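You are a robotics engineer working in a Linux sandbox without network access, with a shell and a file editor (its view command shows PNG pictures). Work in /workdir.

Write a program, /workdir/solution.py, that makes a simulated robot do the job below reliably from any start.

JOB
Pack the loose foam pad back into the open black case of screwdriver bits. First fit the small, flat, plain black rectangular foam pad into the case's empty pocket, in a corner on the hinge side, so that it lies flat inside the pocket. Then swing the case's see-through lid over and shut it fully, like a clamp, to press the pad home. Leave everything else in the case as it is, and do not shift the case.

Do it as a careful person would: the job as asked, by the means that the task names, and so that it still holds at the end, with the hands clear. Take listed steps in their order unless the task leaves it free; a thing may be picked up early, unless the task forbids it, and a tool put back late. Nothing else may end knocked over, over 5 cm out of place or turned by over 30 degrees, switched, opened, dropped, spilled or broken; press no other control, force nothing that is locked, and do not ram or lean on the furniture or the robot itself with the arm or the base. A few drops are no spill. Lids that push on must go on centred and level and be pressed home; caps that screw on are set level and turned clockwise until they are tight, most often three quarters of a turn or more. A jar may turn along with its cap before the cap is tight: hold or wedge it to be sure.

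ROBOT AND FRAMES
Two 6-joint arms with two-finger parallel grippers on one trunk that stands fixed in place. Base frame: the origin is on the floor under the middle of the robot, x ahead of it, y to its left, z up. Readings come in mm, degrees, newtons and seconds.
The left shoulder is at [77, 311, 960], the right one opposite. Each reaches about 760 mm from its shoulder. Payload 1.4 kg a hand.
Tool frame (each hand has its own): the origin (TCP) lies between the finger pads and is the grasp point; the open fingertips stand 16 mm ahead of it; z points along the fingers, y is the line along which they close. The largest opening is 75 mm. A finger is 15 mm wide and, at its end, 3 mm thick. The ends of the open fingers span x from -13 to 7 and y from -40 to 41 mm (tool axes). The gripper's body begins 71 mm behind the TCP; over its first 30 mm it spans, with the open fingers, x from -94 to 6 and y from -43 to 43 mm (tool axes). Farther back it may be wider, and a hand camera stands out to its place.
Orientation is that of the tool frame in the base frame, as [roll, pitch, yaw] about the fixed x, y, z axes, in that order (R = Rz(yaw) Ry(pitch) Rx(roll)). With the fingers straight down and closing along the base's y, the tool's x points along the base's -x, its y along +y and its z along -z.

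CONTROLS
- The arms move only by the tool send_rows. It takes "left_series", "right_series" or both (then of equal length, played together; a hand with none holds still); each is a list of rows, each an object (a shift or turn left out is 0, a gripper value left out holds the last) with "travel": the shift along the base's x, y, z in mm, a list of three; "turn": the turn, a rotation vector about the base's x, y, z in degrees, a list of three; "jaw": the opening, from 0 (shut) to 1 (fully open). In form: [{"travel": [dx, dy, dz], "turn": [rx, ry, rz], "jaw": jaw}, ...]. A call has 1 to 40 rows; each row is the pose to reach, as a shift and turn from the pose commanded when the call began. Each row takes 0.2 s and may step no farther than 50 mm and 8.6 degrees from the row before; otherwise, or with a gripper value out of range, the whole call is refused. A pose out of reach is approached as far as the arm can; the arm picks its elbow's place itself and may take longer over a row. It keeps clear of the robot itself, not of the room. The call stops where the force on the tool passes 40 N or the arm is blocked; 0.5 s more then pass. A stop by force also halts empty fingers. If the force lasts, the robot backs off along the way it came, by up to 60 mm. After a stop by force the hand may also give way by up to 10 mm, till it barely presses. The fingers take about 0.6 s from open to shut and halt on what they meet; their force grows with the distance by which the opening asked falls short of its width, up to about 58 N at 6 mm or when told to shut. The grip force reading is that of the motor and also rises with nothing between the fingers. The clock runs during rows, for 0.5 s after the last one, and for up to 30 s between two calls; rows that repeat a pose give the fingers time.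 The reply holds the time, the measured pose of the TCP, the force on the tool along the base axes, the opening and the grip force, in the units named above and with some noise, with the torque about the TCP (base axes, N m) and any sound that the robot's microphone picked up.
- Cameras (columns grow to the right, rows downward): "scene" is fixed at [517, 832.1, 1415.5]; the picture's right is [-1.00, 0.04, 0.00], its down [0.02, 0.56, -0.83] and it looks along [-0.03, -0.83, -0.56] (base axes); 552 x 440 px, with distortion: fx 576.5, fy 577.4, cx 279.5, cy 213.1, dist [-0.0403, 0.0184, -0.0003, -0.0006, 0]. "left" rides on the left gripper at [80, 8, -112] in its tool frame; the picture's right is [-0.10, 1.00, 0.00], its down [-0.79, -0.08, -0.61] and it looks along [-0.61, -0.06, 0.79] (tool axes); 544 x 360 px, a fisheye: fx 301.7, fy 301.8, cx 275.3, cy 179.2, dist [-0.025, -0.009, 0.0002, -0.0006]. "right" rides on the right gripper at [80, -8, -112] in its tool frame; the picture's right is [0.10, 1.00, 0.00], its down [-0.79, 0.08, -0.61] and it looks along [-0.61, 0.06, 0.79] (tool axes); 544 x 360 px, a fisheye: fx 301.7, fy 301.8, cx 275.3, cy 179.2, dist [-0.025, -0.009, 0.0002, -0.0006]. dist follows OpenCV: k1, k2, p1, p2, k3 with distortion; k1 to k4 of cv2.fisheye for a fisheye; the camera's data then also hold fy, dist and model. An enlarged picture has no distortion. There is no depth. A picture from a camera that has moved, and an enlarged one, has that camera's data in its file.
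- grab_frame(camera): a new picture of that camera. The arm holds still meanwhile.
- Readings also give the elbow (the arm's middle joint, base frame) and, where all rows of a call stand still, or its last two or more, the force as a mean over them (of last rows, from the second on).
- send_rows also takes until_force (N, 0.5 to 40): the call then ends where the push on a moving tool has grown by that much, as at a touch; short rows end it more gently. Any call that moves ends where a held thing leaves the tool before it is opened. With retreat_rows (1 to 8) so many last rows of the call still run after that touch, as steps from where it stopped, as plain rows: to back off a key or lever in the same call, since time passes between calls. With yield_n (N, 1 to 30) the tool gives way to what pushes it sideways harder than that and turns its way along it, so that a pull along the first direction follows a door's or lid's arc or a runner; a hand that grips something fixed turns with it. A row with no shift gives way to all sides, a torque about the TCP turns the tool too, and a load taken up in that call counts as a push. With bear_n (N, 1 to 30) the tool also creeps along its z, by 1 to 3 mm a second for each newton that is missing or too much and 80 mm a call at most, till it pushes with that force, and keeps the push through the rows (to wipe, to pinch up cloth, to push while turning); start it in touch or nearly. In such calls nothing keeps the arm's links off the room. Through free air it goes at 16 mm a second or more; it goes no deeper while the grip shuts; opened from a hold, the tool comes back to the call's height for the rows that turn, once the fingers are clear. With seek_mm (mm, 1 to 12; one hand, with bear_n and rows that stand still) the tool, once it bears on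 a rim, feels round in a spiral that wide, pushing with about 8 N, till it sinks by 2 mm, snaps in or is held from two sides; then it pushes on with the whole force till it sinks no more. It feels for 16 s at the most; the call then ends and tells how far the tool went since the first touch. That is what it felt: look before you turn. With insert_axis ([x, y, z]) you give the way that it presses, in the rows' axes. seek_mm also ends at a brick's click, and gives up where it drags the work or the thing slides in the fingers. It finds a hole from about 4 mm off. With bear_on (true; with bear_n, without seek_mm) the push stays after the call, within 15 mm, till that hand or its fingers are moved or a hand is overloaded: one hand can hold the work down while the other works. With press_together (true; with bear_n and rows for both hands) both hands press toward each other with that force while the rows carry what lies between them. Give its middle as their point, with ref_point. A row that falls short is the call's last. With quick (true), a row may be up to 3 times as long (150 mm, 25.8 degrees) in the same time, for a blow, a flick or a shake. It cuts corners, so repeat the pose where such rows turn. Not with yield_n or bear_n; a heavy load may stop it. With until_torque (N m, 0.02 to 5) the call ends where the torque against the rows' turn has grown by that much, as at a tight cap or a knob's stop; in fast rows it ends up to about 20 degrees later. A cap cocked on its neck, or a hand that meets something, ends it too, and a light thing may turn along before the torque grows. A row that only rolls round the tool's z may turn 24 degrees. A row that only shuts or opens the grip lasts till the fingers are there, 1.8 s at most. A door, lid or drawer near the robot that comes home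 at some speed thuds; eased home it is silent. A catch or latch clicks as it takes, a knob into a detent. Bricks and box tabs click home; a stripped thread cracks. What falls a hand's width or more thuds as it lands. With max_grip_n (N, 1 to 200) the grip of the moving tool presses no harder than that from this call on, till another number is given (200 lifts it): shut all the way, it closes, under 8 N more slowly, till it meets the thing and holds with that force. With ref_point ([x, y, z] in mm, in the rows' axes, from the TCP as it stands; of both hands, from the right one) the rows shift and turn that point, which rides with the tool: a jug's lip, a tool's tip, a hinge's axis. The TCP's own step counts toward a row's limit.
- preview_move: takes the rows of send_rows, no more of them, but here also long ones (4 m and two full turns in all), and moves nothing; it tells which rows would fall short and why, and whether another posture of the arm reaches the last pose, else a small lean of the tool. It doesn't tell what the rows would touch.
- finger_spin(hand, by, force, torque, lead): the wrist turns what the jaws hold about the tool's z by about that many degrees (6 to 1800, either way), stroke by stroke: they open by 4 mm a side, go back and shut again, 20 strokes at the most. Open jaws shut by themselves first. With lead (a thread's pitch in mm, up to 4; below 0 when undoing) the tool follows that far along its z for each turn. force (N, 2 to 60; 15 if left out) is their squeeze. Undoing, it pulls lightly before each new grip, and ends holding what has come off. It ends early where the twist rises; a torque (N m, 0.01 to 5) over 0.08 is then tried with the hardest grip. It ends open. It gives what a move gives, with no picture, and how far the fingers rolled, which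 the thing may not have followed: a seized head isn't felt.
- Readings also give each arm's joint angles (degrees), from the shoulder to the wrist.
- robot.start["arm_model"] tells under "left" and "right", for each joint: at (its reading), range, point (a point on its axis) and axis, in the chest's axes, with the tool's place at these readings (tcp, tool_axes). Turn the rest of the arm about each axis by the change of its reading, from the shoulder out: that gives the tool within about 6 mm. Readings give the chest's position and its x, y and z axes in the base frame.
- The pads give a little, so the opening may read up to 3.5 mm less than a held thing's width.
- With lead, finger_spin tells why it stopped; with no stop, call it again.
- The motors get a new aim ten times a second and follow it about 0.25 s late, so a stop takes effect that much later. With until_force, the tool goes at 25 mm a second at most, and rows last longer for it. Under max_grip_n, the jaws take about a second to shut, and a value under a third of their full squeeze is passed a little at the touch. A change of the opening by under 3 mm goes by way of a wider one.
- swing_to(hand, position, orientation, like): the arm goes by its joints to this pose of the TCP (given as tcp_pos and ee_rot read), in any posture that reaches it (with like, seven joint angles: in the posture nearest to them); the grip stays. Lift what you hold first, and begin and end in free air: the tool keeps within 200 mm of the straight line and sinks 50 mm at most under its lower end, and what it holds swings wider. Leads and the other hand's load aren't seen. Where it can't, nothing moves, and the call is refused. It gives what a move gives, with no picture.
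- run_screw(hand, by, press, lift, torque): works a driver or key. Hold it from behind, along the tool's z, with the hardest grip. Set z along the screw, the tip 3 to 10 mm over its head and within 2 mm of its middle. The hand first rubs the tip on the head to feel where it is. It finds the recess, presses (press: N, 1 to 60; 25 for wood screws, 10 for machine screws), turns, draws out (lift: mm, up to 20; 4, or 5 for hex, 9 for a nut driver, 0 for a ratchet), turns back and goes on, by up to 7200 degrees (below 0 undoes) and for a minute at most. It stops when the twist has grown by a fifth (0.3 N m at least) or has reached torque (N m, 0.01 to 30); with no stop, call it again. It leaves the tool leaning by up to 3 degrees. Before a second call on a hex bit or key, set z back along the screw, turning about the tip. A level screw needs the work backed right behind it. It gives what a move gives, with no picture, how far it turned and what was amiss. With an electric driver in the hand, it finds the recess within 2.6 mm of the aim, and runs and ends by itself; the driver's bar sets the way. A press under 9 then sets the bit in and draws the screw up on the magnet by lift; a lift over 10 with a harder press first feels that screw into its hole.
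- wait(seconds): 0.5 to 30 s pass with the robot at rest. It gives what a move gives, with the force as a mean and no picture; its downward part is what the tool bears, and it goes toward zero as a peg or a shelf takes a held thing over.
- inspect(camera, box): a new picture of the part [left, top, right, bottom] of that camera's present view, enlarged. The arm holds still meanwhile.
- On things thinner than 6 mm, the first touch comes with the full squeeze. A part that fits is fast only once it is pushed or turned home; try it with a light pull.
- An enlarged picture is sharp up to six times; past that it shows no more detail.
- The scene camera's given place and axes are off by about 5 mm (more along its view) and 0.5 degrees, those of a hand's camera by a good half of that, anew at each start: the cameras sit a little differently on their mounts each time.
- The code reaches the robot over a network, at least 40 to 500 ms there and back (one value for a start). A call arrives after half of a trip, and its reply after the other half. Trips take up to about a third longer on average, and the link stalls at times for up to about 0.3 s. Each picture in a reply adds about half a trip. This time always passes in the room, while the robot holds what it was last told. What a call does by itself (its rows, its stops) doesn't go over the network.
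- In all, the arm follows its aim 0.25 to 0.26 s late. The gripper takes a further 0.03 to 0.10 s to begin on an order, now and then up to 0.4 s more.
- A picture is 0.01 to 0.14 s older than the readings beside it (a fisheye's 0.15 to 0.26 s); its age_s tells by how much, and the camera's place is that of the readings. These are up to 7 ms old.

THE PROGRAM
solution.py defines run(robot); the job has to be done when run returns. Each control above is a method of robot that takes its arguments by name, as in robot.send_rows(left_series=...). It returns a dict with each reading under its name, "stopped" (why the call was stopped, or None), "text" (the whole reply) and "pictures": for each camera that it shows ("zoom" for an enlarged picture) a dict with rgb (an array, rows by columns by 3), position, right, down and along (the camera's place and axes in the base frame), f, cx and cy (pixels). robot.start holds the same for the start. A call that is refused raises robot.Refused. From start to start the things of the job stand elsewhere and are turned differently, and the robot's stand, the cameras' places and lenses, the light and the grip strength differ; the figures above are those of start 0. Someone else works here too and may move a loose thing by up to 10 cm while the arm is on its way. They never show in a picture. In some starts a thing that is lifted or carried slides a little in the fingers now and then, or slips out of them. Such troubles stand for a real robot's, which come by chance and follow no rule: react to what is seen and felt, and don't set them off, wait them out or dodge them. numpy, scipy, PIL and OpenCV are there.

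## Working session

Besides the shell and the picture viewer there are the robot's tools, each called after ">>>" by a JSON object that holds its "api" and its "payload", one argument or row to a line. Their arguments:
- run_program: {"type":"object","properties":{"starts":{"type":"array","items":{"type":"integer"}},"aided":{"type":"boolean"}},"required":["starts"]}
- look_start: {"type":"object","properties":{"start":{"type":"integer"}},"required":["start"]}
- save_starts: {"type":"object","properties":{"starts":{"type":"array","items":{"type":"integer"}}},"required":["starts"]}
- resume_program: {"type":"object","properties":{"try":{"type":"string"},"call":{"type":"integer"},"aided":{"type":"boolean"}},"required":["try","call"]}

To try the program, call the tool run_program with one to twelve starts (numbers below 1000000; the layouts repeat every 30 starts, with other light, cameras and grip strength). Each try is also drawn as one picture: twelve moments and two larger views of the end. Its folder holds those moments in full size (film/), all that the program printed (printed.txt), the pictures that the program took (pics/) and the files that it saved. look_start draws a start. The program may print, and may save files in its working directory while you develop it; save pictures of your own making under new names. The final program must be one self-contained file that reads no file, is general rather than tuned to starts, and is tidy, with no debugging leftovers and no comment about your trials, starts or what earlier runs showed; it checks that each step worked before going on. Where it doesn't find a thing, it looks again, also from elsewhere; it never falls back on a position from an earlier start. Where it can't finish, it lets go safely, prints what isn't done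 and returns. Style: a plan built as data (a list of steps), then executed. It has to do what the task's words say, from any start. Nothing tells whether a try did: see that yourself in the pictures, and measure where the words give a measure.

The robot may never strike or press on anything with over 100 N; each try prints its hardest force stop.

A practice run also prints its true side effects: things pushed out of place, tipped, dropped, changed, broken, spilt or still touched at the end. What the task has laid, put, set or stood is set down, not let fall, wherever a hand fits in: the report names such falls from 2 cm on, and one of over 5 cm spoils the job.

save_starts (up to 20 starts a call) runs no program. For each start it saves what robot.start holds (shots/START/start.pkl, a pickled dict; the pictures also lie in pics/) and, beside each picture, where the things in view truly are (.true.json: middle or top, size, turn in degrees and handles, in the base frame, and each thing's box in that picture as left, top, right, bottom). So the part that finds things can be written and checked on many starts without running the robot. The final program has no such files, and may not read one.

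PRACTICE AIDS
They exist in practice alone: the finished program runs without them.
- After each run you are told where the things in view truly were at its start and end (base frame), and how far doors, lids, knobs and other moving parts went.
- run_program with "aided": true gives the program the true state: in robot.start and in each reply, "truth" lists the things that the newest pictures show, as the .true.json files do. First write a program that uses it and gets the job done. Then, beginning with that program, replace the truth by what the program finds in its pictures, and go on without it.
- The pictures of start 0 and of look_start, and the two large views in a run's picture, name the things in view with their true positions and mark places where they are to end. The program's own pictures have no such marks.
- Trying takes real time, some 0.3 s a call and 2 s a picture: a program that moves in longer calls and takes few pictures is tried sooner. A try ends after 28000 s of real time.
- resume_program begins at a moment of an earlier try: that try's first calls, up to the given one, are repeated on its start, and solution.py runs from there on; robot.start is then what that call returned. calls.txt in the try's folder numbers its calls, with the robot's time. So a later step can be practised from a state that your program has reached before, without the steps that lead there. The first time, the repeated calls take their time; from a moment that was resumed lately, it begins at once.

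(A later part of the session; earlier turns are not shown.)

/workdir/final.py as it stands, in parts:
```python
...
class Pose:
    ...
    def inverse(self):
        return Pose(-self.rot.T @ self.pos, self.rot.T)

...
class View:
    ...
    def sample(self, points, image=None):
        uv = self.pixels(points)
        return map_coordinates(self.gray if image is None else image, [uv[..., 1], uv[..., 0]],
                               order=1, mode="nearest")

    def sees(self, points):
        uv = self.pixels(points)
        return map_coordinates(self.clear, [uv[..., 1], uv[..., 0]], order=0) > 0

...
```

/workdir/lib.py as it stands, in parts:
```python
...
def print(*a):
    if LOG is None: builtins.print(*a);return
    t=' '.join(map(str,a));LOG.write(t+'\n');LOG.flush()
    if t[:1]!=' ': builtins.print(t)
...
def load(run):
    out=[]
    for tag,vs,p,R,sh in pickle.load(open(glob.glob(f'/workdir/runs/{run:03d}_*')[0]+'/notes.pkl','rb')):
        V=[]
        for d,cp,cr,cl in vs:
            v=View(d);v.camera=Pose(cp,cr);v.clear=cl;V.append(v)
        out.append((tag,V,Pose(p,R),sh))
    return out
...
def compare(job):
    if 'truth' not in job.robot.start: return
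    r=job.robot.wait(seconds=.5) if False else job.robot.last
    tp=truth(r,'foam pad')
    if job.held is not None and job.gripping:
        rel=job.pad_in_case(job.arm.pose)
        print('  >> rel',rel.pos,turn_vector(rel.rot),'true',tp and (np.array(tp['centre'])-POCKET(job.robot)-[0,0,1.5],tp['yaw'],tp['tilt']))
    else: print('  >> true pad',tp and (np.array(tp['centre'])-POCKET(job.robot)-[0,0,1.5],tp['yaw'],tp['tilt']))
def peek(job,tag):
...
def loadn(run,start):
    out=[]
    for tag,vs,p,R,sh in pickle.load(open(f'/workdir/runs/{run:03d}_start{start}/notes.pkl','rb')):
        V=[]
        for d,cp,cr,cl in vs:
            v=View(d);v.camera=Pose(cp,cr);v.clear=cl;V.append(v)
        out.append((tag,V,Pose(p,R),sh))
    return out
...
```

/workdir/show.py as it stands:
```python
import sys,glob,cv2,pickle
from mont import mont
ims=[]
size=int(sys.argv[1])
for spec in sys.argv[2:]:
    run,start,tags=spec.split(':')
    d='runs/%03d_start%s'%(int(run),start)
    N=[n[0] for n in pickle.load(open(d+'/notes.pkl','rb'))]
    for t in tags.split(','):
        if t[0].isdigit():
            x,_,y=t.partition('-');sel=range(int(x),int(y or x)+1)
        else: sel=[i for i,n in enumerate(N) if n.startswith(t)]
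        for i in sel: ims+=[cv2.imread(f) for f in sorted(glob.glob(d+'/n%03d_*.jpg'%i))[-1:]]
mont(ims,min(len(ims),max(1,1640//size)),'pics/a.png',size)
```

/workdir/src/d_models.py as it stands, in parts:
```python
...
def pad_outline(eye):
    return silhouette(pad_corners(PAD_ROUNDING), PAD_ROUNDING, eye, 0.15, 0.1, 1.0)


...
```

>>> {"api": "run_program", "payload": {
  "starts": [39,33,57,41,44,49,35,37,52,54],
  "aided": true
}}

```text
start 39: the program ran to its end; ended at 228 s after 181 calls; force stops 0; side effects: none; picture: runs/040_start39/film.png
truly, at the start (base frame, mm): foam pad middle [468.0, 124.0, 724.0], turned -86.0 degrees; bit case pocket top [542.0, -90.0, 723.0], turned -90.0 degrees; bit case lid middle [607.0, -150.0, 778.0], turned to 123.8 degrees (shut 0.0, open 180.0); small opening pick middle [490.0, -89.0, 733.0], turned -90.0 degrees; bit case middle [521.0, -160.0, 731.0], turned -90.0 degrees; bit magnetiser middle [497.0, -90.0, 727.0], turned -90.0 degrees; power adapter middle [625.0, -150.0, 749.0], turned 0.0 degrees
truly, at the end (base frame, mm): foam pad middle [543.0, -92.0, 727.0], turned -87.0 degrees; bit case pocket top [542.0, -91.0, 723.0], turned -90.0 degrees; bit case lid middle [519.0, -151.0, 753.0], turned to -0.0 degrees (shut 0.0, open 180.0); blue brush middle [370.0, 513.0, 723.0], turned -82.0 degrees; plastic spudger middle [410.0, 510.0, 722.0], turned -94.0 degrees; alcohol pad middle [490.0, 500.0, 734.0], turned -90.0 degrees; flat bit middle [483.0, -221.0, 737.0], turned -90.0 degrees; flat bit middle [483.0, -213.0, 737.0], turned -90.0 degrees; flat bit middle [495.0, -221.0, 737.0], turned -90.0 degrees; square bit middle [483.0, -205.0, 737.0], turned -90.0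 degrees; flat bit middle [495.0, -213.0, 737.0], turned -90.0 degrees; square bit middle [483.0, -197.0, 737.0], turned -90.0 degrees; flat bit middle [507.0, -221.0, 737.0], turned -90.0 degrees; square bit middle [495.0, -205.0, 737.0], turned -90.0 degrees; flat bit middle [507.0, -213.0, 737.0], turned -90.0 degrees; square bit middle [483.0, -189.0, 737.0], turned -90.0 degrees
truly, parts that move: bit case lid turns from 0 (shut) to 180 (open) degrees: 123.8 at the start, -0 to 123.8 on the way, -0 at the end
drop at [0, 6, 0]
dropped (array([ 1.,  2., 16.]), -90.0, 38)
lower the pad into the pocket: dropped on purpose
bring the pad to the case: the pad has slipped out
find the pad: no camera shows the pad

start 33: the program ran to its end; ended at 485 s after 333 calls; force stops 0; side effects: none; picture: runs/040_start33/film.png
truly, at the start (base frame, mm): foam pad middle [485.0, 139.0, 724.0], turned 109.0 degrees; bit case pocket top [492.0, -90.0, 723.0], turned -90.0 degrees; bit case lid middle [557.0, -150.0, 778.0], turned to 123.8 degrees (shut 0.0, open 180.0); blue brush middle [320.0, 513.0, 723.0], turned -82.0 degrees; plastic spudger middle [360.0, 510.0, 722.0], turned -94.0 degrees; small opening pick middle [440.0, -89.0, 733.0], turned -90.0 degrees; bit magnetiser middle [447.0, -90.0, 727.0], turned -90.0 degrees; alcohol pad middle [440.0, 500.0, 734.0], turned -90.0 degrees; bit case middle [471.0, -160.0, 731.0], turned -90.0 degrees; power adapter middle [575.0, -150.0, 749.0], turned 0.0 degrees; microfibre cloth middle [374.0, 698.0, 721.0]
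truly, at the end (base frame, mm): foam pad middle [493.0, -90.0, 727.0], turned 90.0 degrees; bit case pocket top [492.0, -90.0, 723.0], turned -90.0 degrees; bit case lid middle [469.0, -150.0, 753.0], turned to -0.0 degrees (shut 0.0, open 180.0); blue brush middle [320.0, 513.0, 723.0], turned -82.0 degrees; plastic spudger middle [360.0, 510.0, 722.0], turned -94.0 degrees; alcohol pad middle [440.0, 500.0, 734.0], turned -90.0 degrees; flat bit middle [433.0, -221.0, 737.0], turned -90.0 degrees; flat bit middle [433.0, -213.0, 737.0], turned -90.0 degrees; flat bit middle [445.0, -221.0, 737.0], turned -90.0 degrees; square bit middle [433.0, -205.0, 737.0], turned -90.0 degrees; flat bit middle [445.0, -213.0, 737.0], turned -90.0 degrees; flat bit middle [457.0, -221.0, 737.0], turned -90.0 degrees; square bit middle [433.0, -197.0, 737.0], turned -90.0 degrees; square bit middle [445.0, -205.0, 737.0], turned -90.0 degrees; flat bit middle [457.0, -213.0, 737.0], turned -90.0 degrees; flat bit middle [470.0, -221.0, 737.0], turned -90.0 degrees
truly, parts that move: bit case lid turns from 0 (shut) to 180 (open) degrees: 123.8 at the start, -0 to 123.8 on the way, -0 at the end
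drop at [0, 11, 0]
dropped (array([ 0.,  6., 17.]), 90.0, 47)
lower the pad into the pocket: dropped on purpose
bring the pad to the case: the pad has slipped out
find the pad: no camera shows the pad
find the pad: the fingers are too low to shut over the rim
find the pad: no camera shows the pad
find the pad: the fingers are too low to shut over the rim
find the pad: no camera shows the pad

start 57: the program ran to its end; ended at 251 s after 176 calls; force stops 0; side effects: none; picture: runs/040_start57/film.png
truly, at the start (base frame, mm): foam pad middle [505.0, 161.0, 724.0], turned -118.0 degrees; bit case pocket top [542.0, -40.0, 723.0], turned -90.0 degrees; bit case lid middle [607.0, -100.0, 778.0], turned to 123.8 degrees (shut 0.0, open 180.0); blue brush middle [370.0, 563.0, 723.0], turned -82.0 degrees; plastic spudger middle [410.0, 560.0, 722.0], turned -94.0 degrees; alcohol pad middle [490.0, 550.0, 734.0], turned -90.0 degrees; bit case middle [521.0, -110.0, 731.0], turned -90.0 degrees; small opening pick middle [490.0, -39.0, 733.0], turned -90.0 degrees; bit magnetiser middle [497.0, -40.0, 727.0], turned -90.0 degrees; microfibre cloth middle [424.0, 748.0, 721.0]; power adapter middle [625.0, -100.0, 749.0], turned 0.0 degrees
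truly, at the end (base frame, mm): foam pad middle [542.0, -42.0, 727.0], turned -90.0 degrees; bit case pocket top [542.0, -40.0, 723.0], turned -90.0 degrees; bit case lid middle [518.0, -100.0, 753.0], turned to -0.0 degrees (shut 0.0, open 180.0); blue brush middle [370.0, 563.0, 723.0], turned -82.0 degrees; plastic spudger middle [410.0, 560.0, 722.0], turned -94.0 degrees; alcohol pad middle [490.0, 550.0, 734.0], turned -90.0 degrees; flat bit middle [483.0, -171.0, 737.0], turned -90.0 degrees; flat bit middle [483.0, -163.0, 737.0], turned -90.0 degrees; flat bit middle [495.0, -171.0, 737.0], turned -90.0 degrees; square bit middle [483.0, -155.0, 737.0], turned -90.0 degrees; flat bit middle [495.0, -163.0, 737.0], turned -90.0 degrees; flat bit middle [507.0, -171.0, 737.0], turned -90.0 degrees; square bit middle [483.0, -147.0, 737.0], turned -90.0 degrees; square bit middle [495.0, -155.0, 737.0], turned -90.0 degrees; flat bit middle [507.0, -163.0, 737.0], turned -90.0 degrees; flat bit middle [520.0, -171.0, 737.0], turned -90.0 degrees
truly, parts that move: bit case lid turns from 0 (shut) to 180 (open) degrees: 123.8 at the start, -0 to 123.8 on the way, -0 at the end
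drop at [0, -5, 0]
dropped (array([ 0., -3., 16.]), -90.0, 37)
lower the pad into the pocket: dropped on purpose
bring the pad to the case: the pad has slipped out
find the pad: no camera shows the pad

start 41: the program ran to its end; ended at 425 s after 264 calls; force stops 0; side effects: none; picture: runs/040_start41/film.png
truly, at the start (base frame, mm): foam pad middle [459.0, 183.0, 724.0], turned -20.0 degrees; bit case pocket top [542.0, -40.0, 723.0], turned -90.0 degrees; bit case lid middle [607.0, -100.0, 778.0], turned to 123.8 degrees (shut 0.0, open 180.0); blue brush middle [370.0, 563.0, 723.0], turned -82.0 degrees; plastic spudger middle [410.0, 560.0, 722.0], turned -94.0 degrees; alcohol pad middle [490.0, 550.0, 734.0], turned -90.0 degrees; bit case middle [521.0, -110.0, 731.0], turned -90.0 degrees; small opening pick middle [490.0, -39.0, 733.0], turned -90.0 degrees; bit magnetiser middle [497.0, -40.0, 727.0], turned -90.0 degrees; power adapter middle [625.0, -100.0, 749.0], turned 0.0 degrees; microfibre cloth middle [424.0, 748.0, 721.0]
truly, at the end (base frame, mm): foam pad middle [541.0, -35.0, 727.0], turned -90.0 degrees; bit case pocket top [542.0, -33.0, 723.0], turned -90.0 degrees; bit case lid middle [518.0, -93.0, 753.0], turned to -0.0 degrees (shut 0.0, open 180.0); blue brush middle [370.0, 563.0, 723.0], turned -82.0 degrees; plastic spudger middle [410.0, 560.0, 722.0], turned -94.0 degrees; alcohol pad middle [490.0, 550.0, 734.0], turned -90.0 degrees; flat bit middle [482.0, -164.0, 737.0], turned -90.0 degrees; flat bit middle [483.0, -156.0, 737.0], turned -90.0 degrees; flat bit middle [495.0, -164.0, 737.0], turned -90.0 degrees; square bit middle [482.0, -148.0, 737.0], turned -90.0 degrees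; flat bit middle [495.0, -156.0, 737.0], turned -90.0 degrees; flat bit middle [507.0, -164.0, 737.0], turned -90.0 degrees; square bit middle [482.0, -140.0, 737.0], turned -90.0 degrees; square bit middle [495.0, -148.0, 737.0], turned -90.0 degrees; flat bit middle [507.0, -156.0, 737.0], turned -90.0 degrees; flat bit middle [519.0, -164.0, 737.0], turned -90.0 degrees
truly, parts that move: bit case lid turns from 0 (shut) to 180 (open) degrees: 123.8 at the start, -0 to 124.5 on the way, -0 at the end; near controller right stick turns from -22 (shut) to 22 (open) degrees: -0 at the start, -0 to -0 on the way, -0 at the end; near controller left stick turns from -22 (shut) to 22 (open) degrees: -0 at the start, -0 to -0 on the way, -0 at the end
drop at [-4, 0, 0]
grip the pad: the pad is not where it should be
dropped (array([-3.,  0., 16.]), -90.0, 29)
lower the pad into the pocket: dropped on purpose
bring the pad to the case: the pad has slipped out
find the pad: no camera shows the pad
feel that the pad lies flat: the pad does not lie flat in the pocket

start 44: the program ran to its end; ended at 398 s after 229 calls; force stops 0; side effects: none; picture: runs/040_start44/film.png
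truly, at the start (base frame, mm): foam pad middle [394.0, 152.0, 724.0], turned 153.0 degrees; bit case pocket top [492.0, -40.0, 723.0], turned -90.0 degrees; bit case lid middle [557.0, -100.0, 778.0], turned to 123.8 degrees (shut 0.0, open 180.0); small opening pick middle [440.0, -39.0, 733.0], turned -90.0 degrees; bit magnetiser middle [447.0, -40.0, 727.0], turned -90.0 degrees; bit case middle [471.0, -110.0, 731.0], turned -90.0 degrees; power adapter middle [575.0, -100.0, 749.0], turned 0.0 degrees
truly, at the end (base frame, mm): foam pad middle [492.0, -37.0, 727.0], turned 90.0 degrees; bit case pocket top [493.0, -37.0, 723.0], turned -90.0 degrees; bit case lid middle [469.0, -97.0, 753.0], turned to -0.0 degrees (shut 0.0, open 180.0); blue brush middle [320.0, 563.0, 723.0], turned -82.0 degrees; plastic spudger middle [360.0, 560.0, 722.0], turned -94.0 degrees; alcohol pad middle [440.0, 550.0, 734.0], turned -90.0 degrees; flat bit middle [433.0, -168.0, 737.0], turned -90.0 degrees; flat bit middle [445.0, -168.0, 737.0], turned -90.0 degrees; flat bit middle [433.0, -160.0, 737.0], turned -90.0 degrees; flat bit middle [457.0, -168.0, 737.0], turned -90.0 degrees; flat bit middle [445.0, -160.0, 737.0], turned -90.0 degrees; square bit middle [433.0, -152.0, 737.0], turned -90.0 degrees; flat bit middle [457.0, -160.0, 737.0], turned -90.0 degrees; square bit middle [445.0, -152.0, 737.0], turned -90.0 degrees; flat bit middle [470.0, -168.0, 737.0], turned -90.0 degrees; square bit middle [433.0, -144.0, 737.0], turned -90.0 degrees
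truly, parts that move: bit case lid turns from 0 (shut) to 180 (open) degrees: 123.8 at the start, -0 to 124.1 on the way, -0 at the end
drop at [-5, 4, 0]
dropped (array([-2.,  0., 16.]), 87.0, 29)
lower the pad into the pocket: dropped on purpose
bring the pad to the case: the pad has slipped out
find the pad: no camera shows the pad
feel that the pad lies flat: the pad does not lie flat in the pocket

start 49: the program ran to its end; ended at 351 s after 257 calls; force stops 0; side effects: none; picture: runs/040_start49/film.png
truly, at the start (base frame, mm): foam pad middle [478.0, 260.0, 724.0], turned 80.0 degrees; bit case pocket top [492.0, 10.0, 723.0], turned -90.0 degrees; bit case lid middle [557.0, -50.0, 778.0], turned to 123.8 degrees (shut 0.0, open 180.0); bit case middle [471.0, -60.0, 731.0], turned -90.0 degrees; small opening pick middle [440.0, 11.0, 733.0], turned -90.0 degrees; bit magnetiser middle [447.0, 10.0, 727.0], turned -90.0 degrees; power adapter middle [575.0, -50.0, 749.0], turned 0.0 degrees
truly, at the end (base frame, mm): foam pad middle [491.0, 9.0, 727.0], turned 90.0 degrees; bit case pocket top [493.0, 10.0, 723.0], turned -90.0 degrees; bit case lid middle [469.0, -49.0, 753.0], turned to -0.0 degrees (shut 0.0, open 180.0); blue brush middle [320.0, 613.0, 723.0], turned -82.0 degrees; plastic spudger middle [360.0, 610.0, 722.0], turned -94.0 degrees; alcohol pad middle [440.0, 600.0, 734.0], turned -90.0 degrees; flat bit middle [433.0, -120.0, 737.0], turned -90.0 degrees; flat bit middle [445.0, -120.0, 737.0], turned -90.0 degrees; flat bit middle [433.0, -112.0, 737.0], turned -90.0 degrees; flat bit middle [458.0, -120.0, 737.0], turned -90.0 degrees; flat bit middle [445.0, -112.0, 737.0], turned -90.0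 degrees; square bit middle [433.0, -104.0, 737.0], turned -90.0 degrees; flat bit middle [470.0, -120.0, 737.0], turned -90.0 degrees; flat bit middle [458.0, -112.0, 737.0], turned -90.0 degrees; square bit middle [445.0, -104.0, 737.0], turned -90.0 degrees; square bit middle [433.0, -96.0, 737.0], turned -90.0 degrees
truly, parts that move: bit case lid turns from 0 (shut) to 180 (open) degrees: 123.8 at the start, -0 to 123.8 on the way, -0 at the end
drop at [-2, 15, 0]
dropped (array([-2., 14., 26.]), 90.0, 3)
lower the pad into the pocket: dropped on purpose
bring the pad to the case: the pad has slipped out
find the pad: no camera shows the pad
feel that the pad lies flat: the pad does not lie flat in the pocket

start 35: the program ran to its end; ended at 741 s after 503 calls; force stops 0; side effects: none; picture: runs/040_start35/film.png
truly, at the start (base frame, mm): foam pad middle [521.0, -6.0, 724.0], turned -123.0 degrees; bit case pocket top [542.0, -90.0, 723.0], turned -90.0 degrees; bit case lid middle [607.0, -150.0, 778.0], turned to 123.8 degrees (shut 0.0, open 180.0); small opening pick middle [490.0, -89.0, 733.0], turned -90.0 degrees; bit case middle [521.0, -160.0, 731.0], turned -90.0 degrees; bit magnetiser middle [497.0, -90.0, 727.0], turned -90.0 degrees; power adapter middle [625.0, -150.0, 749.0], turned 0.0 degrees
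truly, at the end (base frame, mm): foam pad middle [503.0, -25.0, 724.0], turned -86.0 degrees; bit case pocket top [544.0, -86.0, 723.0], turned -90.0 degrees; bit case lid middle [607.0, -146.0, 779.0], turned to 122.4 degrees (shut 0.0, open 180.0); blue brush middle [370.0, 513.0, 723.0], turned -82.0 degrees; plastic spudger middle [410.0, 510.0, 722.0], turned -94.0 degrees; alcohol pad middle [490.0, 500.0, 734.0], turned -90.0 degrees; microfibre cloth middle [424.0, 698.0, 721.0]; cross bit middle [485.0, -128.0, 737.0], turned -90.0 degrees; bit case middle [522.0, -156.0, 731.0], turned -90.0 degrees; cross bit middle [485.0, -120.0, 737.0], turned -90.0 degrees; cross bit middle [497.0, -128.0, 737.0], turned -90.0 degrees; star bit middle [509.0, -136.0, 737.0], turned -90.0 degrees; star bit middle [521.0, -144.0, 737.0], turned -90.0 degrees; cross bit middle [485.0, -112.0, 737.0], turned -90.0 degrees; cross bit middle [497.0, -120.0, 737.0], turned -90.0 degrees; cross bit middle [509.0, -128.0, 737.0], turned -90.0 degrees
truly, parts that move: bit case lid turns from 0 (shut) to 180 (open) degrees: 123.8 at the start, 122.1 to 123.9 on the way, 122.4 at the end
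drop at [5, 0, 0]
dropped (array([ 5., -1., 17.]), -90.0, 32)
lower the pad into the pocket: dropped on purpose
bring the pad to the case: the pad has slipped out
find the pad: no camera shows the pad
feel that the pad lies flat: the pad does not lie flat in the pocket
find room to grip the pad: neither hand can grip the pad where it lies
feel that the pad lies flat: the pad does not lie flat in the pocket
find room to grip the pad: neither hand can grip the pad where it lies
feel that the pad lies flat: the pad does not lie flat in the pocket
find room to grip the pad: neither hand can grip the pad where it lies
feel that the pad lies flat: the pad does not lie flat in the pocket
find the pad: no camera shows the pad
feel that the pad lies flat: the pad does not lie flat in the pocket
find room to grip the pad: neither hand can grip the pad where it lies
Not done: feel that the pad lies flat; look at the case afresh; swing the lid over; shut the lid fully

start 37: the program ran to its end; ended at 241 s after 191 calls; force stops 0; side effects: none; picture: runs/040_start37/film.png
truly, at the start (base frame, mm): foam pad middle [471.0, 242.0, 724.0], turned -127.0 degrees; bit case pocket top [492.0, -40.0, 723.0], turned -90.0 degrees; bit case lid middle [557.0, -100.0, 778.0], turned to 123.8 degrees (shut 0.0, open 180.0); blue brush middle [320.0, 563.0, 723.0], turned -82.0 degrees; plastic spudger middle [360.0, 560.0, 722.0], turned -94.0 degrees; alcohol pad middle [440.0, 550.0, 734.0], turned -90.0 degrees; small opening pick middle [440.0, -39.0, 733.0], turned -90.0 degrees; bit case middle [471.0, -110.0, 731.0], turned -90.0 degrees; bit magnetiser middle [447.0, -40.0, 727.0], turned -90.0 degrees; power adapter middle [575.0, -100.0,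 749.0], turned 0.0 degrees; microfibre cloth middle [374.0, 748.0, 721.0]
truly, at the end (base frame, mm): foam pad middle [494.0, -48.0, 727.0], turned -91.0 degrees; bit case pocket top [493.0, -47.0, 723.0], turned -91.0 degrees; bit case lid middle [468.0, -106.0, 753.0], turned to -0.0 degrees (shut 0.0, open 180.0); blue brush middle [320.0, 563.0, 723.0], turned -82.0 degrees; plastic spudger middle [360.0, 560.0, 722.0], turned -94.0 degrees; alcohol pad middle [440.0, 550.0, 734.0], turned -90.0 degrees; flat bit middle [431.0, -176.0, 737.0], turned -91.0 degrees; flat bit middle [444.0, -176.0, 737.0], turned -91.0 degrees; flat bit middle [432.0, -168.0, 737.0], turned -91.0 degrees; flat bit middle [456.0, -177.0, 737.0], turned -91.0 degrees; flat bit middle [444.0, -168.0, 737.0], turned -90.0 degrees; square bit middle [432.0, -160.0, 737.0], turned -90.0 degrees; flat bit middle [456.0, -169.0, 737.0], turned -91.0 degrees; square bit middle [444.0, -160.0, 737.0], turned -91.0 degrees; flat bit middle [468.0, -177.0, 737.0], turned -91.0 degrees; square bit middle [432.0, -152.0, 737.0], turned -91.0 degrees
truly, parts that move: bit case lid turns from 0 (shut) to 180 (open) degrees: 123.8 at the start, -0 to 123.8 on the way, -0 at the end
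drop at [1, -9, 0]
dropped (array([ 0., -5., 17.]), -90.0, 42)
lower the pad into the pocket: dropped on purpose
bring the pad to the case: the pad has slipped out
find the pad: no camera shows the pad

start 52: the program ran to its end; ended at 424 s after 306 calls; force stops 0; side effects: none; picture: runs/040_start52/film.png
truly, at the start (base frame, mm): foam pad middle [423.0, 47.0, 724.0], turned -133.0 degrees; bit case pocket top [542.0, -90.0, 723.0], turned -90.0 degrees; bit case lid middle [607.0, -150.0, 778.0], turned to 123.8 degrees (shut 0.0, open 180.0); blue brush middle [370.0, 513.0, 723.0], turned -82.0 degrees; plastic spudger middle [410.0, 510.0, 722.0], turned -94.0 degrees; alcohol pad middle [490.0, 500.0, 734.0], turned -90.0 degrees; small opening pick middle [490.0, -89.0, 733.0], turned -90.0 degrees; bit case middle [521.0, -160.0, 731.0], turned -90.0 degrees; bit magnetiser middle [497.0, -90.0, 727.0], turned -90.0 degrees; microfibre cloth middle [424.0, 698.0, 721.0]; power adapter middle [625.0, -150.0, 749.0], turned 0.0 degrees; star pillow middle [663.0, 745.0, 755.0]
truly, at the end (base frame, mm): foam pad middle [541.0, -91.0, 727.0], turned 90.0 degrees; bit case pocket top [542.0, -90.0, 723.0], turned -90.0 degrees; bit case lid middle [519.0, -150.0, 753.0], turned to -0.0 degrees (shut 0.0, open 180.0); blue brush middle [370.0, 513.0, 723.0], turned -82.0 degrees; plastic spudger middle [410.0, 510.0, 722.0], turned -94.0 degrees; alcohol pad middle [490.0, 500.0, 734.0], turned -90.0 degrees; flat bit middle [483.0, -221.0, 737.0], turned -90.0 degrees; flat bit middle [483.0, -213.0, 737.0], turned -90.0 degrees; flat bit middle [495.0, -221.0, 737.0], turned -90.0 degrees; square bit middle [483.0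, -205.0, 737.0], turned -90.0 degrees; flat bit middle [495.0, -213.0, 737.0], turned -90.0 degrees; square bit middle [483.0, -197.0, 737.0], turned -90.0 degrees; flat bit middle [507.0, -221.0, 737.0], turned -90.0 degrees; square bit middle [495.0, -205.0, 737.0], turned -90.0 degrees; flat bit middle [507.0, -213.0, 737.0], turned -90.0 degrees; square bit middle [483.0, -189.0, 737.0], turned -90.0 degrees
truly, parts that move: bit case lid turns from 0 (shut) to 180 (open) degrees: 123.8 at the start, -0 to 123.8 on the way, -0 at the end
drop at [-3, 8, 0]
grip the pad: the fingers do not take the pad at the right height
dropped (array([-3.,  6., 26.]), 90.0, 2)
lower the pad into the pocket: dropped on purpose
bring the pad to the case: the pad has slipped out
find the pad: no camera shows the pad
feel that the pad lies flat: the pad does not lie flat in the pocket

start 54: the program ran to its end; ended at 318 s after 248 calls; force stops 0; side effects: none; picture: runs/040_start54/film.png
truly, at the start (base frame, mm): foam pad middle [392.0, 86.0, 724.0], turned -53.0 degrees; bit case pocket top [492.0, -90.0, 723.0], turned -90.0 degrees; bit case lid middle [557.0, -150.0, 778.0], turned to 123.8 degrees (shut 0.0, open 180.0); bit case middle [471.0, -160.0, 731.0], turned -90.0 degrees; small opening pick middle [440.0, -89.0, 733.0], turned -90.0 degrees; bit magnetiser middle [447.0, -90.0, 727.0], turned -90.0 degrees; power adapter middle [575.0, -150.0, 749.0], turned 0.0 degrees
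truly, at the end (base frame, mm): foam pad middle [492.0, -90.0, 727.0], turned -90.0 degrees; bit case pocket top [492.0, -90.0, 723.0], turned -90.0 degrees; bit case lid middle [469.0, -150.0, 753.0], turned to -0.0 degrees (shut 0.0, open 180.0); blue brush middle [320.0, 513.0, 723.0], turned -82.0 degrees; plastic spudger middle [360.0, 510.0, 722.0], turned -94.0 degrees; alcohol pad middle [440.0, 500.0, 734.0], turned -90.0 degrees; flat bit middle [433.0, -221.0, 737.0], turned -90.0 degrees; flat bit middle [433.0, -213.0, 737.0], turned -90.0 degrees; flat bit middle [445.0, -221.0, 737.0], turned -90.0 degrees; square bit middle [433.0, -205.0, 737.0], turned -90.0 degrees; flat bit middle [445.0, -213.0, 737.0], turned -90.0 degrees; flat bit middle [457.0, -221.0, 737.0], turned -90.0 degrees; square bit middle [433.0, -197.0, 737.0], turned -90.0 degrees; square bit middle [445.0, -205.0, 737.0], turned -90.0 degrees; flat bit middle [457.0, -213.0, 737.0], turned -90.0 degrees; flat bit middle [470.0, -221.0, 737.0], turned -90.0 degrees
truly, parts that move: bit case lid turns from 0 (shut) to 180 (open) degrees: 123.8 at the start, -0 to 123.8 on the way, -0 at the end
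drop at [-6, -2, 0]
grip the pad: the pad is not where it should be
dropped (array([-5., -2., 25.]), -90.0, 0)
lower the pad into the pocket: dropped on purpose
bring the pad to the case: the pad has slipped out
find the pad: no camera shows the pad
feel that the pad lies flat: the pad does not lie flat in the pocket
```

```bash
cd /workdir; for s in 35 41 37 33 44; do echo "# $s"; grep -E '^dropped|pinch|seat tips|true pad|leaning|lost|too low|rake|track case' runs/040_start$s/log.txt | awk '/^dropped/{f=1} f' | sed -n '1,60p' | sed 's/array//g; s/track case pos/c/; s/ rot.*//; s/>> true pad/T/' | tr -s ' ' | cut -c1-100 | uniq | paste -sd'|' ; done
```

```text
# 35
dropped (([ 5., -1., 17.]), -90.0, 32)| leaning 0.6728859| c [544.35 -88.83 721.89]| T (([ 5. , -1. , 12.5]), -90.0, 32)| c [542.31 -89.84 721.78]| T (([ 5. , -1. , 12.5]), -90.0, 32)| c [541.87 -89.68 721.2 ]| T (([ 5. , -1. , 12.5]), -90.0, 32)| pinch at [-14.91 9.8 25.82]| pinch gap 0.0| c [541.23 -87.6 721.03]| T (([ 5. , -1. , 12.5]), -90.0, 32)| c [540.53 -87.09 720.57]| T (([ 5. , -1. , 12.5]), -90.0, 32)| c [541.17 -87.35 721.85]| T (([ 5. , -1. , 12.5]), -90.0, 32)| pinch at [-23.33 8.9 23.58]| pinch gap 0.0| c [540.86 -90.59 721.55]| T (([ 5. , -2. , 12.5]), -90.0, 32)| c [540.12 -89.33 720.93]| T (([ 5. , -2. , 12.5]), -90.0, 32)| c [540.81 -89.96 721.42]| T (([ 5. , -2. , 12.5]), -89.0, 32)| pinch at [11.31 12.74 29.17]| pinch gap 0.0| c [541.72 -91.52 721.88]| T (([ 5. , -2. , 12.5]), -89.0, 32)| c [540.75 -90.82 720.47]| T (([ 5. , -2. , 12.5]), -89.0, 32)| seat tips at [-6. -4.4 18.14]| c [540.57 -89.6 719.61]| T (([ 5. , -2. , 12.5]), -89.0, 32)| seat tips at [-2.56 2.2 21.21]| c [541.13 -90.78 720.27]| T (([ 5. , -1. , 12.5]), -89.0, 32)| seat tips at [-12.08 -3.59 14.97]| c [540.93 -90.21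 719.74]| T (([ 6. , -1. , 12.5]), -90.0, 32)| seat tips at [-5.33 0.14 19.48]| c [543.37 -90.73 719.79]| T (([ 6. , -1. , 12.5]), -90.0, 32)| rake from [13.64 31.11 2.95]| raked pos [542.56 -90.33 719.58]| >> lid raked (123.6, [570.0, -152.0, 742.0]) tip [13.19 65.04 4.95] [-6.3 -3.7 0.6] None| T (([ 6. , -1. , 12.5]), -90.0, 32)| c [544.37 -90.99 721.29]| T (([ 6. , -1. , 12.5]), -90.0, 32)| c [541.86 -90.73 720.19]| T (([ 6. , -1. , 12.5]), -90.0, 32)| seat tips at [-7.4 -4.75 17.92]| c [541.66 -89.51 719.64]| T (([ 6. , -1. , 12.5]), -90.0, 32)| seat tips at [-3.36 1.16 20.89]| c [542.42 -90.94 719.71]| T (([ 6. , -1. , 12.5]), -90.0, 32)| seat tips at [-9.49 -3.17 16.82]| c [541.97 -89.2 719.55]| T (([ 6. , -1. , 12.5]), -90.0, 32)| seat tips at [-4.05 -0.1 20.27]
# 41
dropped (([-3., 0., 16.]), -90.0, 29)| leaning 0.8601688| c [546.93 -46.25 713.49]| T (([-3. , 0. , 11.5]), -90.0, 29)| c [546.38 -46.67 714.19]| T (([-3. , 0. , 11.5]), -90.0, 29)| c [545.45 -47.52 713.35]| T (([-3. , 0. , 11.5]), -90.0, 29)| pinch at [-10.31 11.94 28.11]| pinch gap 0.0| c [545.16 -45.41 714.01]| T (([-3. , 0. , 11.5]), -90.0, 29)| c [545.6 -46. 714.18]| T (([-3. , 0. , 11.5]), -90.0, 29)| c [544.97 -45.94 714.09]| T (([-3. , 0. , 11.5]), -90.0, 29)| pinch at [-23.11 8.83 25.45]| pinch gap 30.3| pinched pos [544.99 -46.04 714.13]| >> lid pinched (124.3, [569.0, -95.0, 742.0]) tip [-49.96 80.05 42.96] [ 2.3 1.6 -2.1] None| T (([-22. , 78. , -0.5]), -101.0, 0)| c [545.85 -41.74 713.92]| T (([-22. , 78. , -0.5]), -101.0, 0)| c [544.44 -39.88 715.12]| T (([-22. , 78. , -0.5]), -101.0, 0)| seat tips at [-9.3 -7.2 7.73]| c [544.15 -40.17 714.24]| T (([-22. , 78. , -0.5]), -101.0, 0)| seat tips at [-6.88 1.5 8.71]| c [546.3 -42.93 714.24]| c [545.82 -41.4 713.91]| c [545.24 -41.58 713.41]|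 c [544.61 -41.46 714.05]| c [544.52 -39.74 713.45]| T (([-1. , 5. , 2.5]), -90.0, 0)| c [545.14 -39.6 714.48]| T (([-1. , 5. , 2.5]), -90.0, 0)| seat tips at [-7.46 -4.54 13. ]| c [543.8 -38.58 713.92]| T (([-1. , 5. , 2.5]), -90.0, 0)| seat tips at [-5.21 0.41 13.53]
# 37
dropped (([ 0., -5., 17.]), -90.0, 42)| leaning 0.6590609| c [492.34 -33.48 721.48]| T (([ 0. , -5. , 12.5]), -90.0, 42)| c [492.14 -33.14 721.35]| T (([ 0. , -5. , 12.5]), -90.0, 42)| c [491.57 -32.85 721.15]| T (([ 1. , -3. , 11.5]), -91.0, 38)| pinch at [-15.62 8.62 25.88]| pinch gap 0.0| c [491.54 -31.43 721.78]| T (([ 2. , -1. , 2.5]), -90.0, 0)| c [490.89 -31.33 720.99]| T (([ 2. , -1. , 2.5]), -90.0, 0)| c [491.37 -30.99 722.49]| T (([ 2. , -1. , 2.5]), -90.0, 0)| pinch at [-20.98 9.95 24.3 ]| pinch gap 0.2| c [491.06 -32.93 722.85]| T (([ 2. , -2. , 2.5]), -90.0, 0)| c [491.55 -33.7 722.27]| T (([ 2. , -2. , 2.5]), -90.0, 0)| c [491.59 -33.04 723.28]| T (([ 2. , -2. , 2.5]), -90.0, 0)| pinch at [ 6.46 9.49 23.69]| pinch gap 0.0| c [489.78 -33.39 724.71]| c [491.12 -39.98 723.38]| T (([ 2. , -8. , 2.5]), -91.0, 0)| c [491.5 -39.84 720.49]| T (([ 2. , -8. , 2.5]), -91.0, 0)| seat tips at [-10.47 -4.49 14.23]| c [491.2 -38.66 720.56]| T (([ 2. , -8. , 2.5]), -91.0, 0)| seat tips at [-4.1 1.25 14.2 ]
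# 33
dropped (([ 0., 6., 17.]), 90.0, 47)| leaning 0.5698343| c [497.07 -91.39 718.09]| T (([ 0. , 6. , 12.5]), 90.0, 47)| c [492.64 -89.82 717.13]| T (([ 0. , 6. , 12.5]), 90.0, 47)| c [492.18 -89.82 716.76]| T (([ 0. , 6. , 12.5]), 90.0, 47)| pinch at [-15.95 9.19 25.46]| pinch gap 0.2| c [493.06 -90.54 716.94]| T (([1. , 1. , 2.5]), 90.0, 0)| c [493.19 -91. 716.45]| T (([1. , 1. , 2.5]), 90.0, 0)| c [493.51 -90.24 717.44]| T (([1. , 1. , 2.5]), 90.0, 0)| pinch at [-24.19 8.89 22.85]|find the pad: the fingers are too low to shut over the rim| leaning 0.5547526| c [496.89 -91.48 718.04]| T (([1. , 1. , 2.5]), 90.0, 0)| c [493.16 -91. 716.62]| T (([1. , 1. , 2.5]), 90.0, 0)| c [492.55 -89.69 716.8 ]| T (([1. , 1. , 2.5]), 90.0, 0)| pinch at [-15.83 8.21 24.66]| pinch gap 0.0| c [493.41 -90.98 716.84]| T (([1. , 1. , 2.5]), 90.0, 0)| c [493.99 -91.76 716.25]| T (([1. , 1. , 2.5]), 90.0, 0)| c [493.78 -91.18 717.13]| T (([1. , 1. , 2.5]), 90.0, 0)| pinch at [-22.27 9.95 22.95]|find the pad: the fingers are too low to shut over the rim| leaning 0.5352619| c [496.48 -91.13 718.25]| T (([1. , 1. , 2.5]), 90.0, 0)| c [492.71 -90.14 716.57]| T (([1. , 1. , 2.5]), 90.0, 0)| c [492.95 -90. 716.87]| T (([1. , 1. , 2.5]), 90.0, 0)| pinch at [-16.21 9.42 24.61]| pinch gap 0.0| c [493.2 -90.44 716.67]| T (([1. , 1. , 2.5]), 90.0, 0)| c [493.23 -90.29 716.47]| T (([1. , 1. , 2.5]), 90.0, 0)| c [493.21 -90.62 716.72]| T (([1. , 1. , 2.5]), 90.0, 0)| pinch at [-23.81 8.89 23.56]| pinch gap 0.0| c [493.45 -92. 717.68]| T (([1. , 0. , 2.5]), 90.0, 0)| c [493.03 -92.39 717.43]| T (([1. , 0. , 2.5]), 90.0, 0)| c [493.51 -92.59 717.91]| T (([1. , 0. , 2.5]), 90.0, 0)| pinch at [ 7.5 9.76 23.76]| pinch gap 0.0
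# 44
dropped (([-2., 0., 16.]), 87.0, 29)| leaning 0.7848179| c [489.99 -32.69 724.03]| T (([-2. , 0. , 11.5]), 87.0, 29)| c [491.25 -32.69 724.01]| T (([-2. , 0. , 11.5]), 87.0, 29)| c [489.2 -31.89 724.15]| T (([-2. , 0. , 11.5]), 87.0, 29)| pinch at [-14.29 7.71 24.17]| pinch gap 33.5| pinched pos [489.06 -31.93 724.1 ]| >> lid pinched (124.0, [519.0, -97.0, 742.0]) tip [-47.43 80.54 46.08] [ 3.7 3.1 -2.9] None| T (([-35. , 77. , -0.5]), 89.0, 0)| c [489.95 -30.35 724.9 ]| T (([-35. , 77. , -0.5]), 89.0, 0)| c [488.97 -29.65 724.41]| T (([-35. , 77. , -0.5]), 89.0, 0)| seat tips at [-12.58 -7.23 7.58]| c [488.2 -28.68 724.38]| T (([-35. , 77. , -0.5]), 89.0, 0)| seat tips at [-3.96 -0.88 9.57]| c [489.49 -29.33 724.2 ]| c [490.41 -30.39 724.52]| c [488.76 -29.37 723.54]| c [489.65 -29.2 725.13]| c [489.06 -29.85 724.31]| c [490.12 -30.28 725.06]| T (([0. , 3. , 2.5]), 90.0, 0)| c [488.87 -30.04 723.74]| T (([0. , 3. , 2.5]), 90.0, 0)| seat tips at [-8.37 -5.69 13.81]| c [488.02 -28.71 723.56]| T (([0. , 3. , 2.5]), 90.0, 0)| seat tips at [-2.86 0.24 14.19]
```

```bash
cd /workdir; grep -n 'spot pad\|find room\|pinch gap\|pinched' runs/040_start35/log.txt | awk '{ if ($0 ~ /share 0.[789]|share 1|find room|pinch/) print }' | cut -c1-160; python - <<'E'
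import pickle
N=[(n[0],n[4],n[2]) for n in pickle.load(open('/workdir/runs/040_start35/notes.pkl','rb'))]
print([(i,round(n[1],2),n[2].round()) for i,n in enumerate(N) if 'spot pad' in n[0] and n[1]>.7])
E
```

```text
9:  spot pad pos [511.27 -13.33 726.19] rot [ 0.07 -0.56] hd 148.0 share 1.00
10:    == find room to grip the pad check_room
17:  spot pad pos [516.02   2.78 725.59] rot [-1.4  -0.67] hd 149.9 share 1.00
107:    pinch gap 0.0
121:    pinch gap 0.0
137:    pinch gap 0.0
167:  spot pad pos [547.34 -57.06 721.63] rot [-1.7  -1.86] hd 91.8 share 0.71
168:    == find room to grip the pad check_room
169:find room to grip the pad: neither hand can grip the pad where it lies
170:    == find room to grip the pad drag_pad_clear
217:  spot pad pos [565.41 -52.91 724.89] rot [ 2.38 -1.25] hd 2.0 share 0.73
218:    == find room to grip the pad check_room
219:find room to grip the pad: neither hand can grip the pad where it lies
220:    == find room to grip the pad drag_pad_clear
266:  spot pad pos [566.67 -53.29 724.85] rot [ 2.44 -1.31] hd 1.3 share 0.73
267:    == find room to grip the pad check_room
268:find room to grip the pad: neither hand can grip the pad where it lies
269:    == find room to grip the pad drag_pad_clear
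348:    pinch gap 0.1
364:    pinch gap 0.1
379:    pinch gap 30.2
381:  pinched pos [544.17 -91.49 720.43] rot [0. 0.] hd -0.7 share 0.00
382:  >> lid pinched (122.3, [571.0, -146.0, 742.0]) tip [-47.66  80.8   47.2 ] [ 2.2  1.  -2.2] None
401:  spot pad pos [492.68 -44.74 727.97] rot [-0.14  0.48] hd 0.1 share 1.00
402:    == find room to grip the pad check_room
403:find room to grip the pad: neither hand can grip the pad where it lies
404:    == find room to grip the pad drag_pad_clear
[(3, 1.0, array([511., -13., 726.])), (5, 1.0, array([516.,   3., 726.])), (57, 0.71, array([547., -57., 722.])), (75, 0.73, array([565., -53., 725.])), (93, 0.73, array([567., -53., 725.])), (136, 1.0, array([493., -45., 728.]))]
```

```bash
cd /workdir; python show.py 540 40:35:57,75,93; grep -h 'spot pad' runs/03[3-7]*/log.txt | sed 's/.*share //' | sort -n | awk '$1>0.66' | uniq -c | paste -sd' '
```

```text
      3 0.67       5 0.68       2 0.69       1 0.70       1 0.72       2 0.74       2 0.75       3 0.77       1 0.78       1 0.79       1 0.83       1 0.84       1 0.85       6 0.86       7 0.87       1 0.88       2 0.90       2 0.91       2 0.92      11 0.93       2 0.94       1 0.95       5 0.96       2 0.97       6 0.98      17 0.99      63 1.00
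```

View /workdir/pics/a.png

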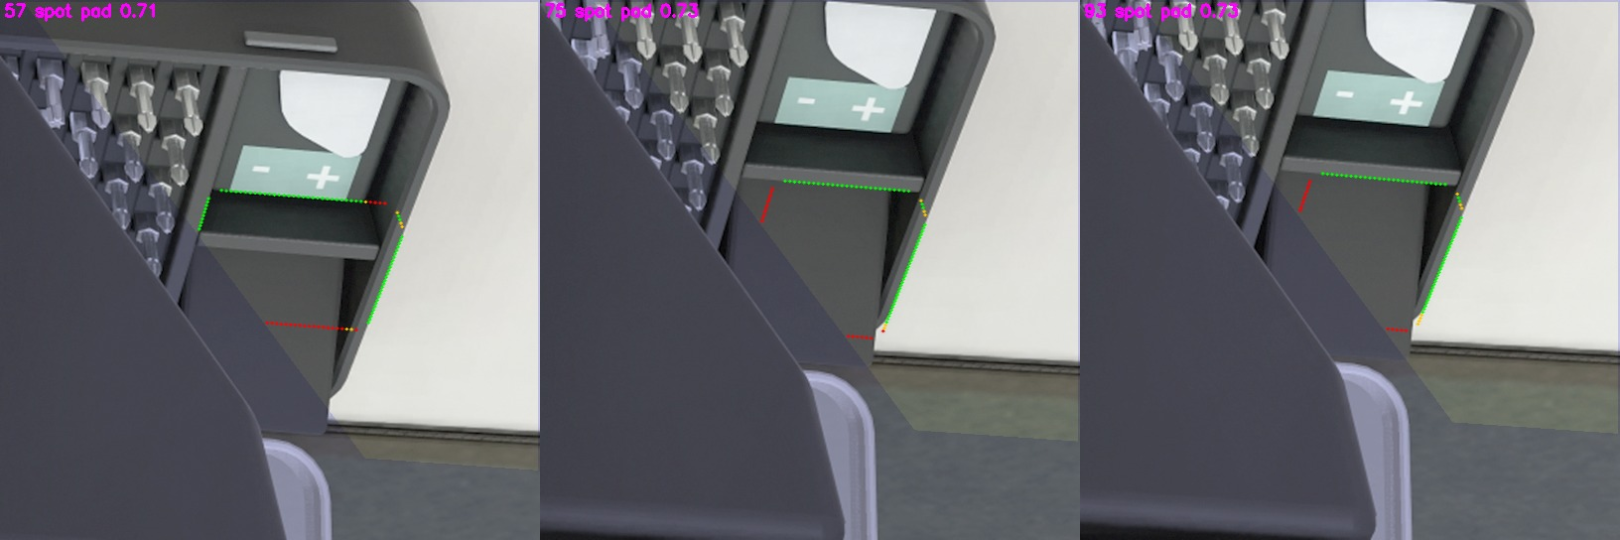

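```bash
cd /workdir; cat > t48.py <<'E'
from lib import *
res=[]
for d in sorted(glob.glob('runs/03[3-9]_*')+glob.glob('runs/040_*')):
    run,start=int(d[5:8]),int(d.split('start')[1])
    if not os.path.exists(d+'/notes.pkl'): continue
    for i,(tag,V,pose,sh) in enumerate(loadn(run,start)):
        if tag=='spot pad' and sh>.7:
            v=V[0];rows=pad_outline(pose.inverse()(v.camera.pos))
            o,n=(pose(rows[:,:3]+k*rows[:,6:9]) for k in (4,-2))
            s=v.sees(o)
            res.append((round(float(np.median(v.sample(o)[s])/np.median(v.sample(n)[s])),2),run,start,i,round(sh,2),pose.pos.round()))
res.sort(key=lambda r:r[0])
for r in res[:22]: print(r)
print(len(res))
E
python t48.py
```

```text
(0.59, 36, 57, 30, 0.75, array([553., -40., 735.]))
(0.72, 40, 39, 25, 0.8, array([545., -81., 735.]))
(0.8, 40, 57, 24, 0.79, array([548., -40., 739.]))
(0.96, 39, 39, 24, 0.76, array([553., -81., 728.]))
(1.3, 36, 57, 116, 0.77, array([542., -34., 725.]))
(1.34, 36, 57, 88, 0.77, array([542., -34., 725.]))
(1.35, 36, 57, 74, 0.78, array([542., -34., 725.]))
(1.35, 36, 57, 102, 0.77, array([542., -34., 725.]))
(2.39, 39, 39, 26, 0.93, array([ 571., -134.,  723.]))
(2.45, 40, 39, 28, 0.94, array([ 575., -138.,  720.]))
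(2.58, 39, 41, 84, 0.75, array([562., -59., 715.]))
(2.68, 39, 41, 34, 0.81, array([562., -61., 714.]))
(2.81, 36, 57, 60, 0.93, array([566., -81., 731.]))
(2.87, 36, 57, 152, 0.93, array([566., -81., 731.]))
(2.94, 36, 57, 134, 0.93, array([565., -81., 731.]))
(2.96, 40, 33, 83, 0.93, array([ 513., -121.,  717.]))
(3.34, 40, 33, 31, 0.86, array([ 511., -117.,  720.]))
(4.1, 38, 57, 34, 1.0, array([549.,  15., 715.]))
(4.17, 38, 41, 17, 0.93, array([536.,  17., 716.]))
(4.19, 36, 61, 3, 0.74, array([482.,  33., 727.]))
(4.3, 39, 41, 95, 0.96, array([499.,  31., 717.]))
(4.31, 34, 56, 17, 1.0, array([504., 120., 730.]))
250
```

```bash
cd /workdir; cat > t48.py <<'E'
from lib import *
res=[]
for d in sorted(glob.glob('runs/03[3-9]_*')+glob.glob('runs/040_*')):
    run,start=int(d[5:8]),int(d.split('start')[1])
    if not os.path.exists(d+'/notes.pkl'): continue
    for i,(tag,V,pose,sh) in enumerate(loadn(run,start)):
        if tag=='spot pad' and sh>.7:
            v=V[0];rows=pad_outline(pose.inverse()(v.camera.pos))
            o,n=(pose(rows[:,:3]+k*rows[:,6:9]) for k in (5,-2))
            s=v.sees(o);O=v.sample(o)[s];N=np.median(v.sample(n)[s])
            res.append((round(float(np.mean(O>0.5*np.percentile(O,90))),2),round(float(np.percentile(O,35)/N),2),run,start,i,round(sh,2),pose.pos.round()))
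res.sort(key=lambda r:r[0])
for r in res[:26]: print(r)
print([r for r in res if r[2:4]==(40,35)])
E
python t48.py
```

```text
(0.16, 2.28, 36, 57, 152, 0.93, array([566., -81., 731.]))
(0.17, 2.25, 36, 57, 60, 0.93, array([566., -81., 731.]))
(0.18, 2.3, 36, 57, 134, 0.93, array([565., -81., 731.]))
(0.23, 2.95, 40, 33, 83, 0.93, array([ 513., -121.,  717.]))
(0.24, 3.31, 40, 33, 31, 0.86, array([ 511., -117.,  720.]))
(0.36, 1.77, 39, 41, 84, 0.75, array([562., -59., 715.]))
(0.37, 1.79, 39, 41, 34, 0.81, array([562., -61., 714.]))
(0.38, 0.67, 39, 39, 24, 0.76, array([553., -81., 728.]))
(0.4, 0.94, 36, 57, 30, 0.75, array([553., -40., 735.]))
(0.4, 0.63, 40, 39, 25, 0.8, array([545., -81., 735.]))
(0.48, 0.84, 36, 57, 88, 0.77, array([542., -34., 725.]))
(0.48, 0.83, 36, 57, 116, 0.77, array([542., -34., 725.]))
(0.49, 0.84, 36, 57, 74, 0.78, array([542., -34., 725.]))
(0.49, 0.86, 36, 57, 102, 0.77, array([542., -34., 725.]))
(0.52, 0.99, 36, 57, 43, 0.72, array([564., -30., 723.]))
(0.53, 0.65, 40, 35, 75, 0.73, array([565., -53., 725.]))
(0.53, 0.57, 40, 35, 93, 0.73, array([567., -53., 725.]))
(0.55, 1.67, 40, 41, 29, 0.72, array([458., -73., 726.]))
(0.6, 4.48, 35, 45, 7, 0.96, array([548., 189., 717.]))
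(0.6, 5.82, 36, 60, 5, 1.0, array([563., 187., 728.]))
(0.6, 6.45, 39, 46, 11, 1.0, array([569.,  97., 729.]))
(0.61, 2.05, 40, 39, 28, 0.94, array([ 575., -138.,  720.]))
(0.63, 5.23, 40, 35, 57, 0.71, array([547., -57., 722.]))
(0.64, 2.03, 39, 39, 26, 0.93, array([ 571., -134.,  723.]))
(0.66, 1.42, 40, 57, 24, 0.79, array([548., -40., 739.]))
(0.7, 6.39, 38, 57, 25, 0.96, array([544.,   3., 726.]))
[(0.53, 0.65, 40, 35, 75, 0.73, array([565., -53., 725.])), (0.53, 0.57, 40, 35, 93, 0.73, array([567., -53., 725.])), (0.63, 5.23, 40, 35, 57, 0.71, array([547., -57., 722.])), (0.74, 5.67, 40, 35, 136, 1.0, array([493., -45., 728.])), (0.78, 6.67, 40, 35, 5, 1.0, array([516.,   3., 726.])), (1.0, 4.83, 40, 35, 3, 1.0, array([511., -13., 726.]))]
```

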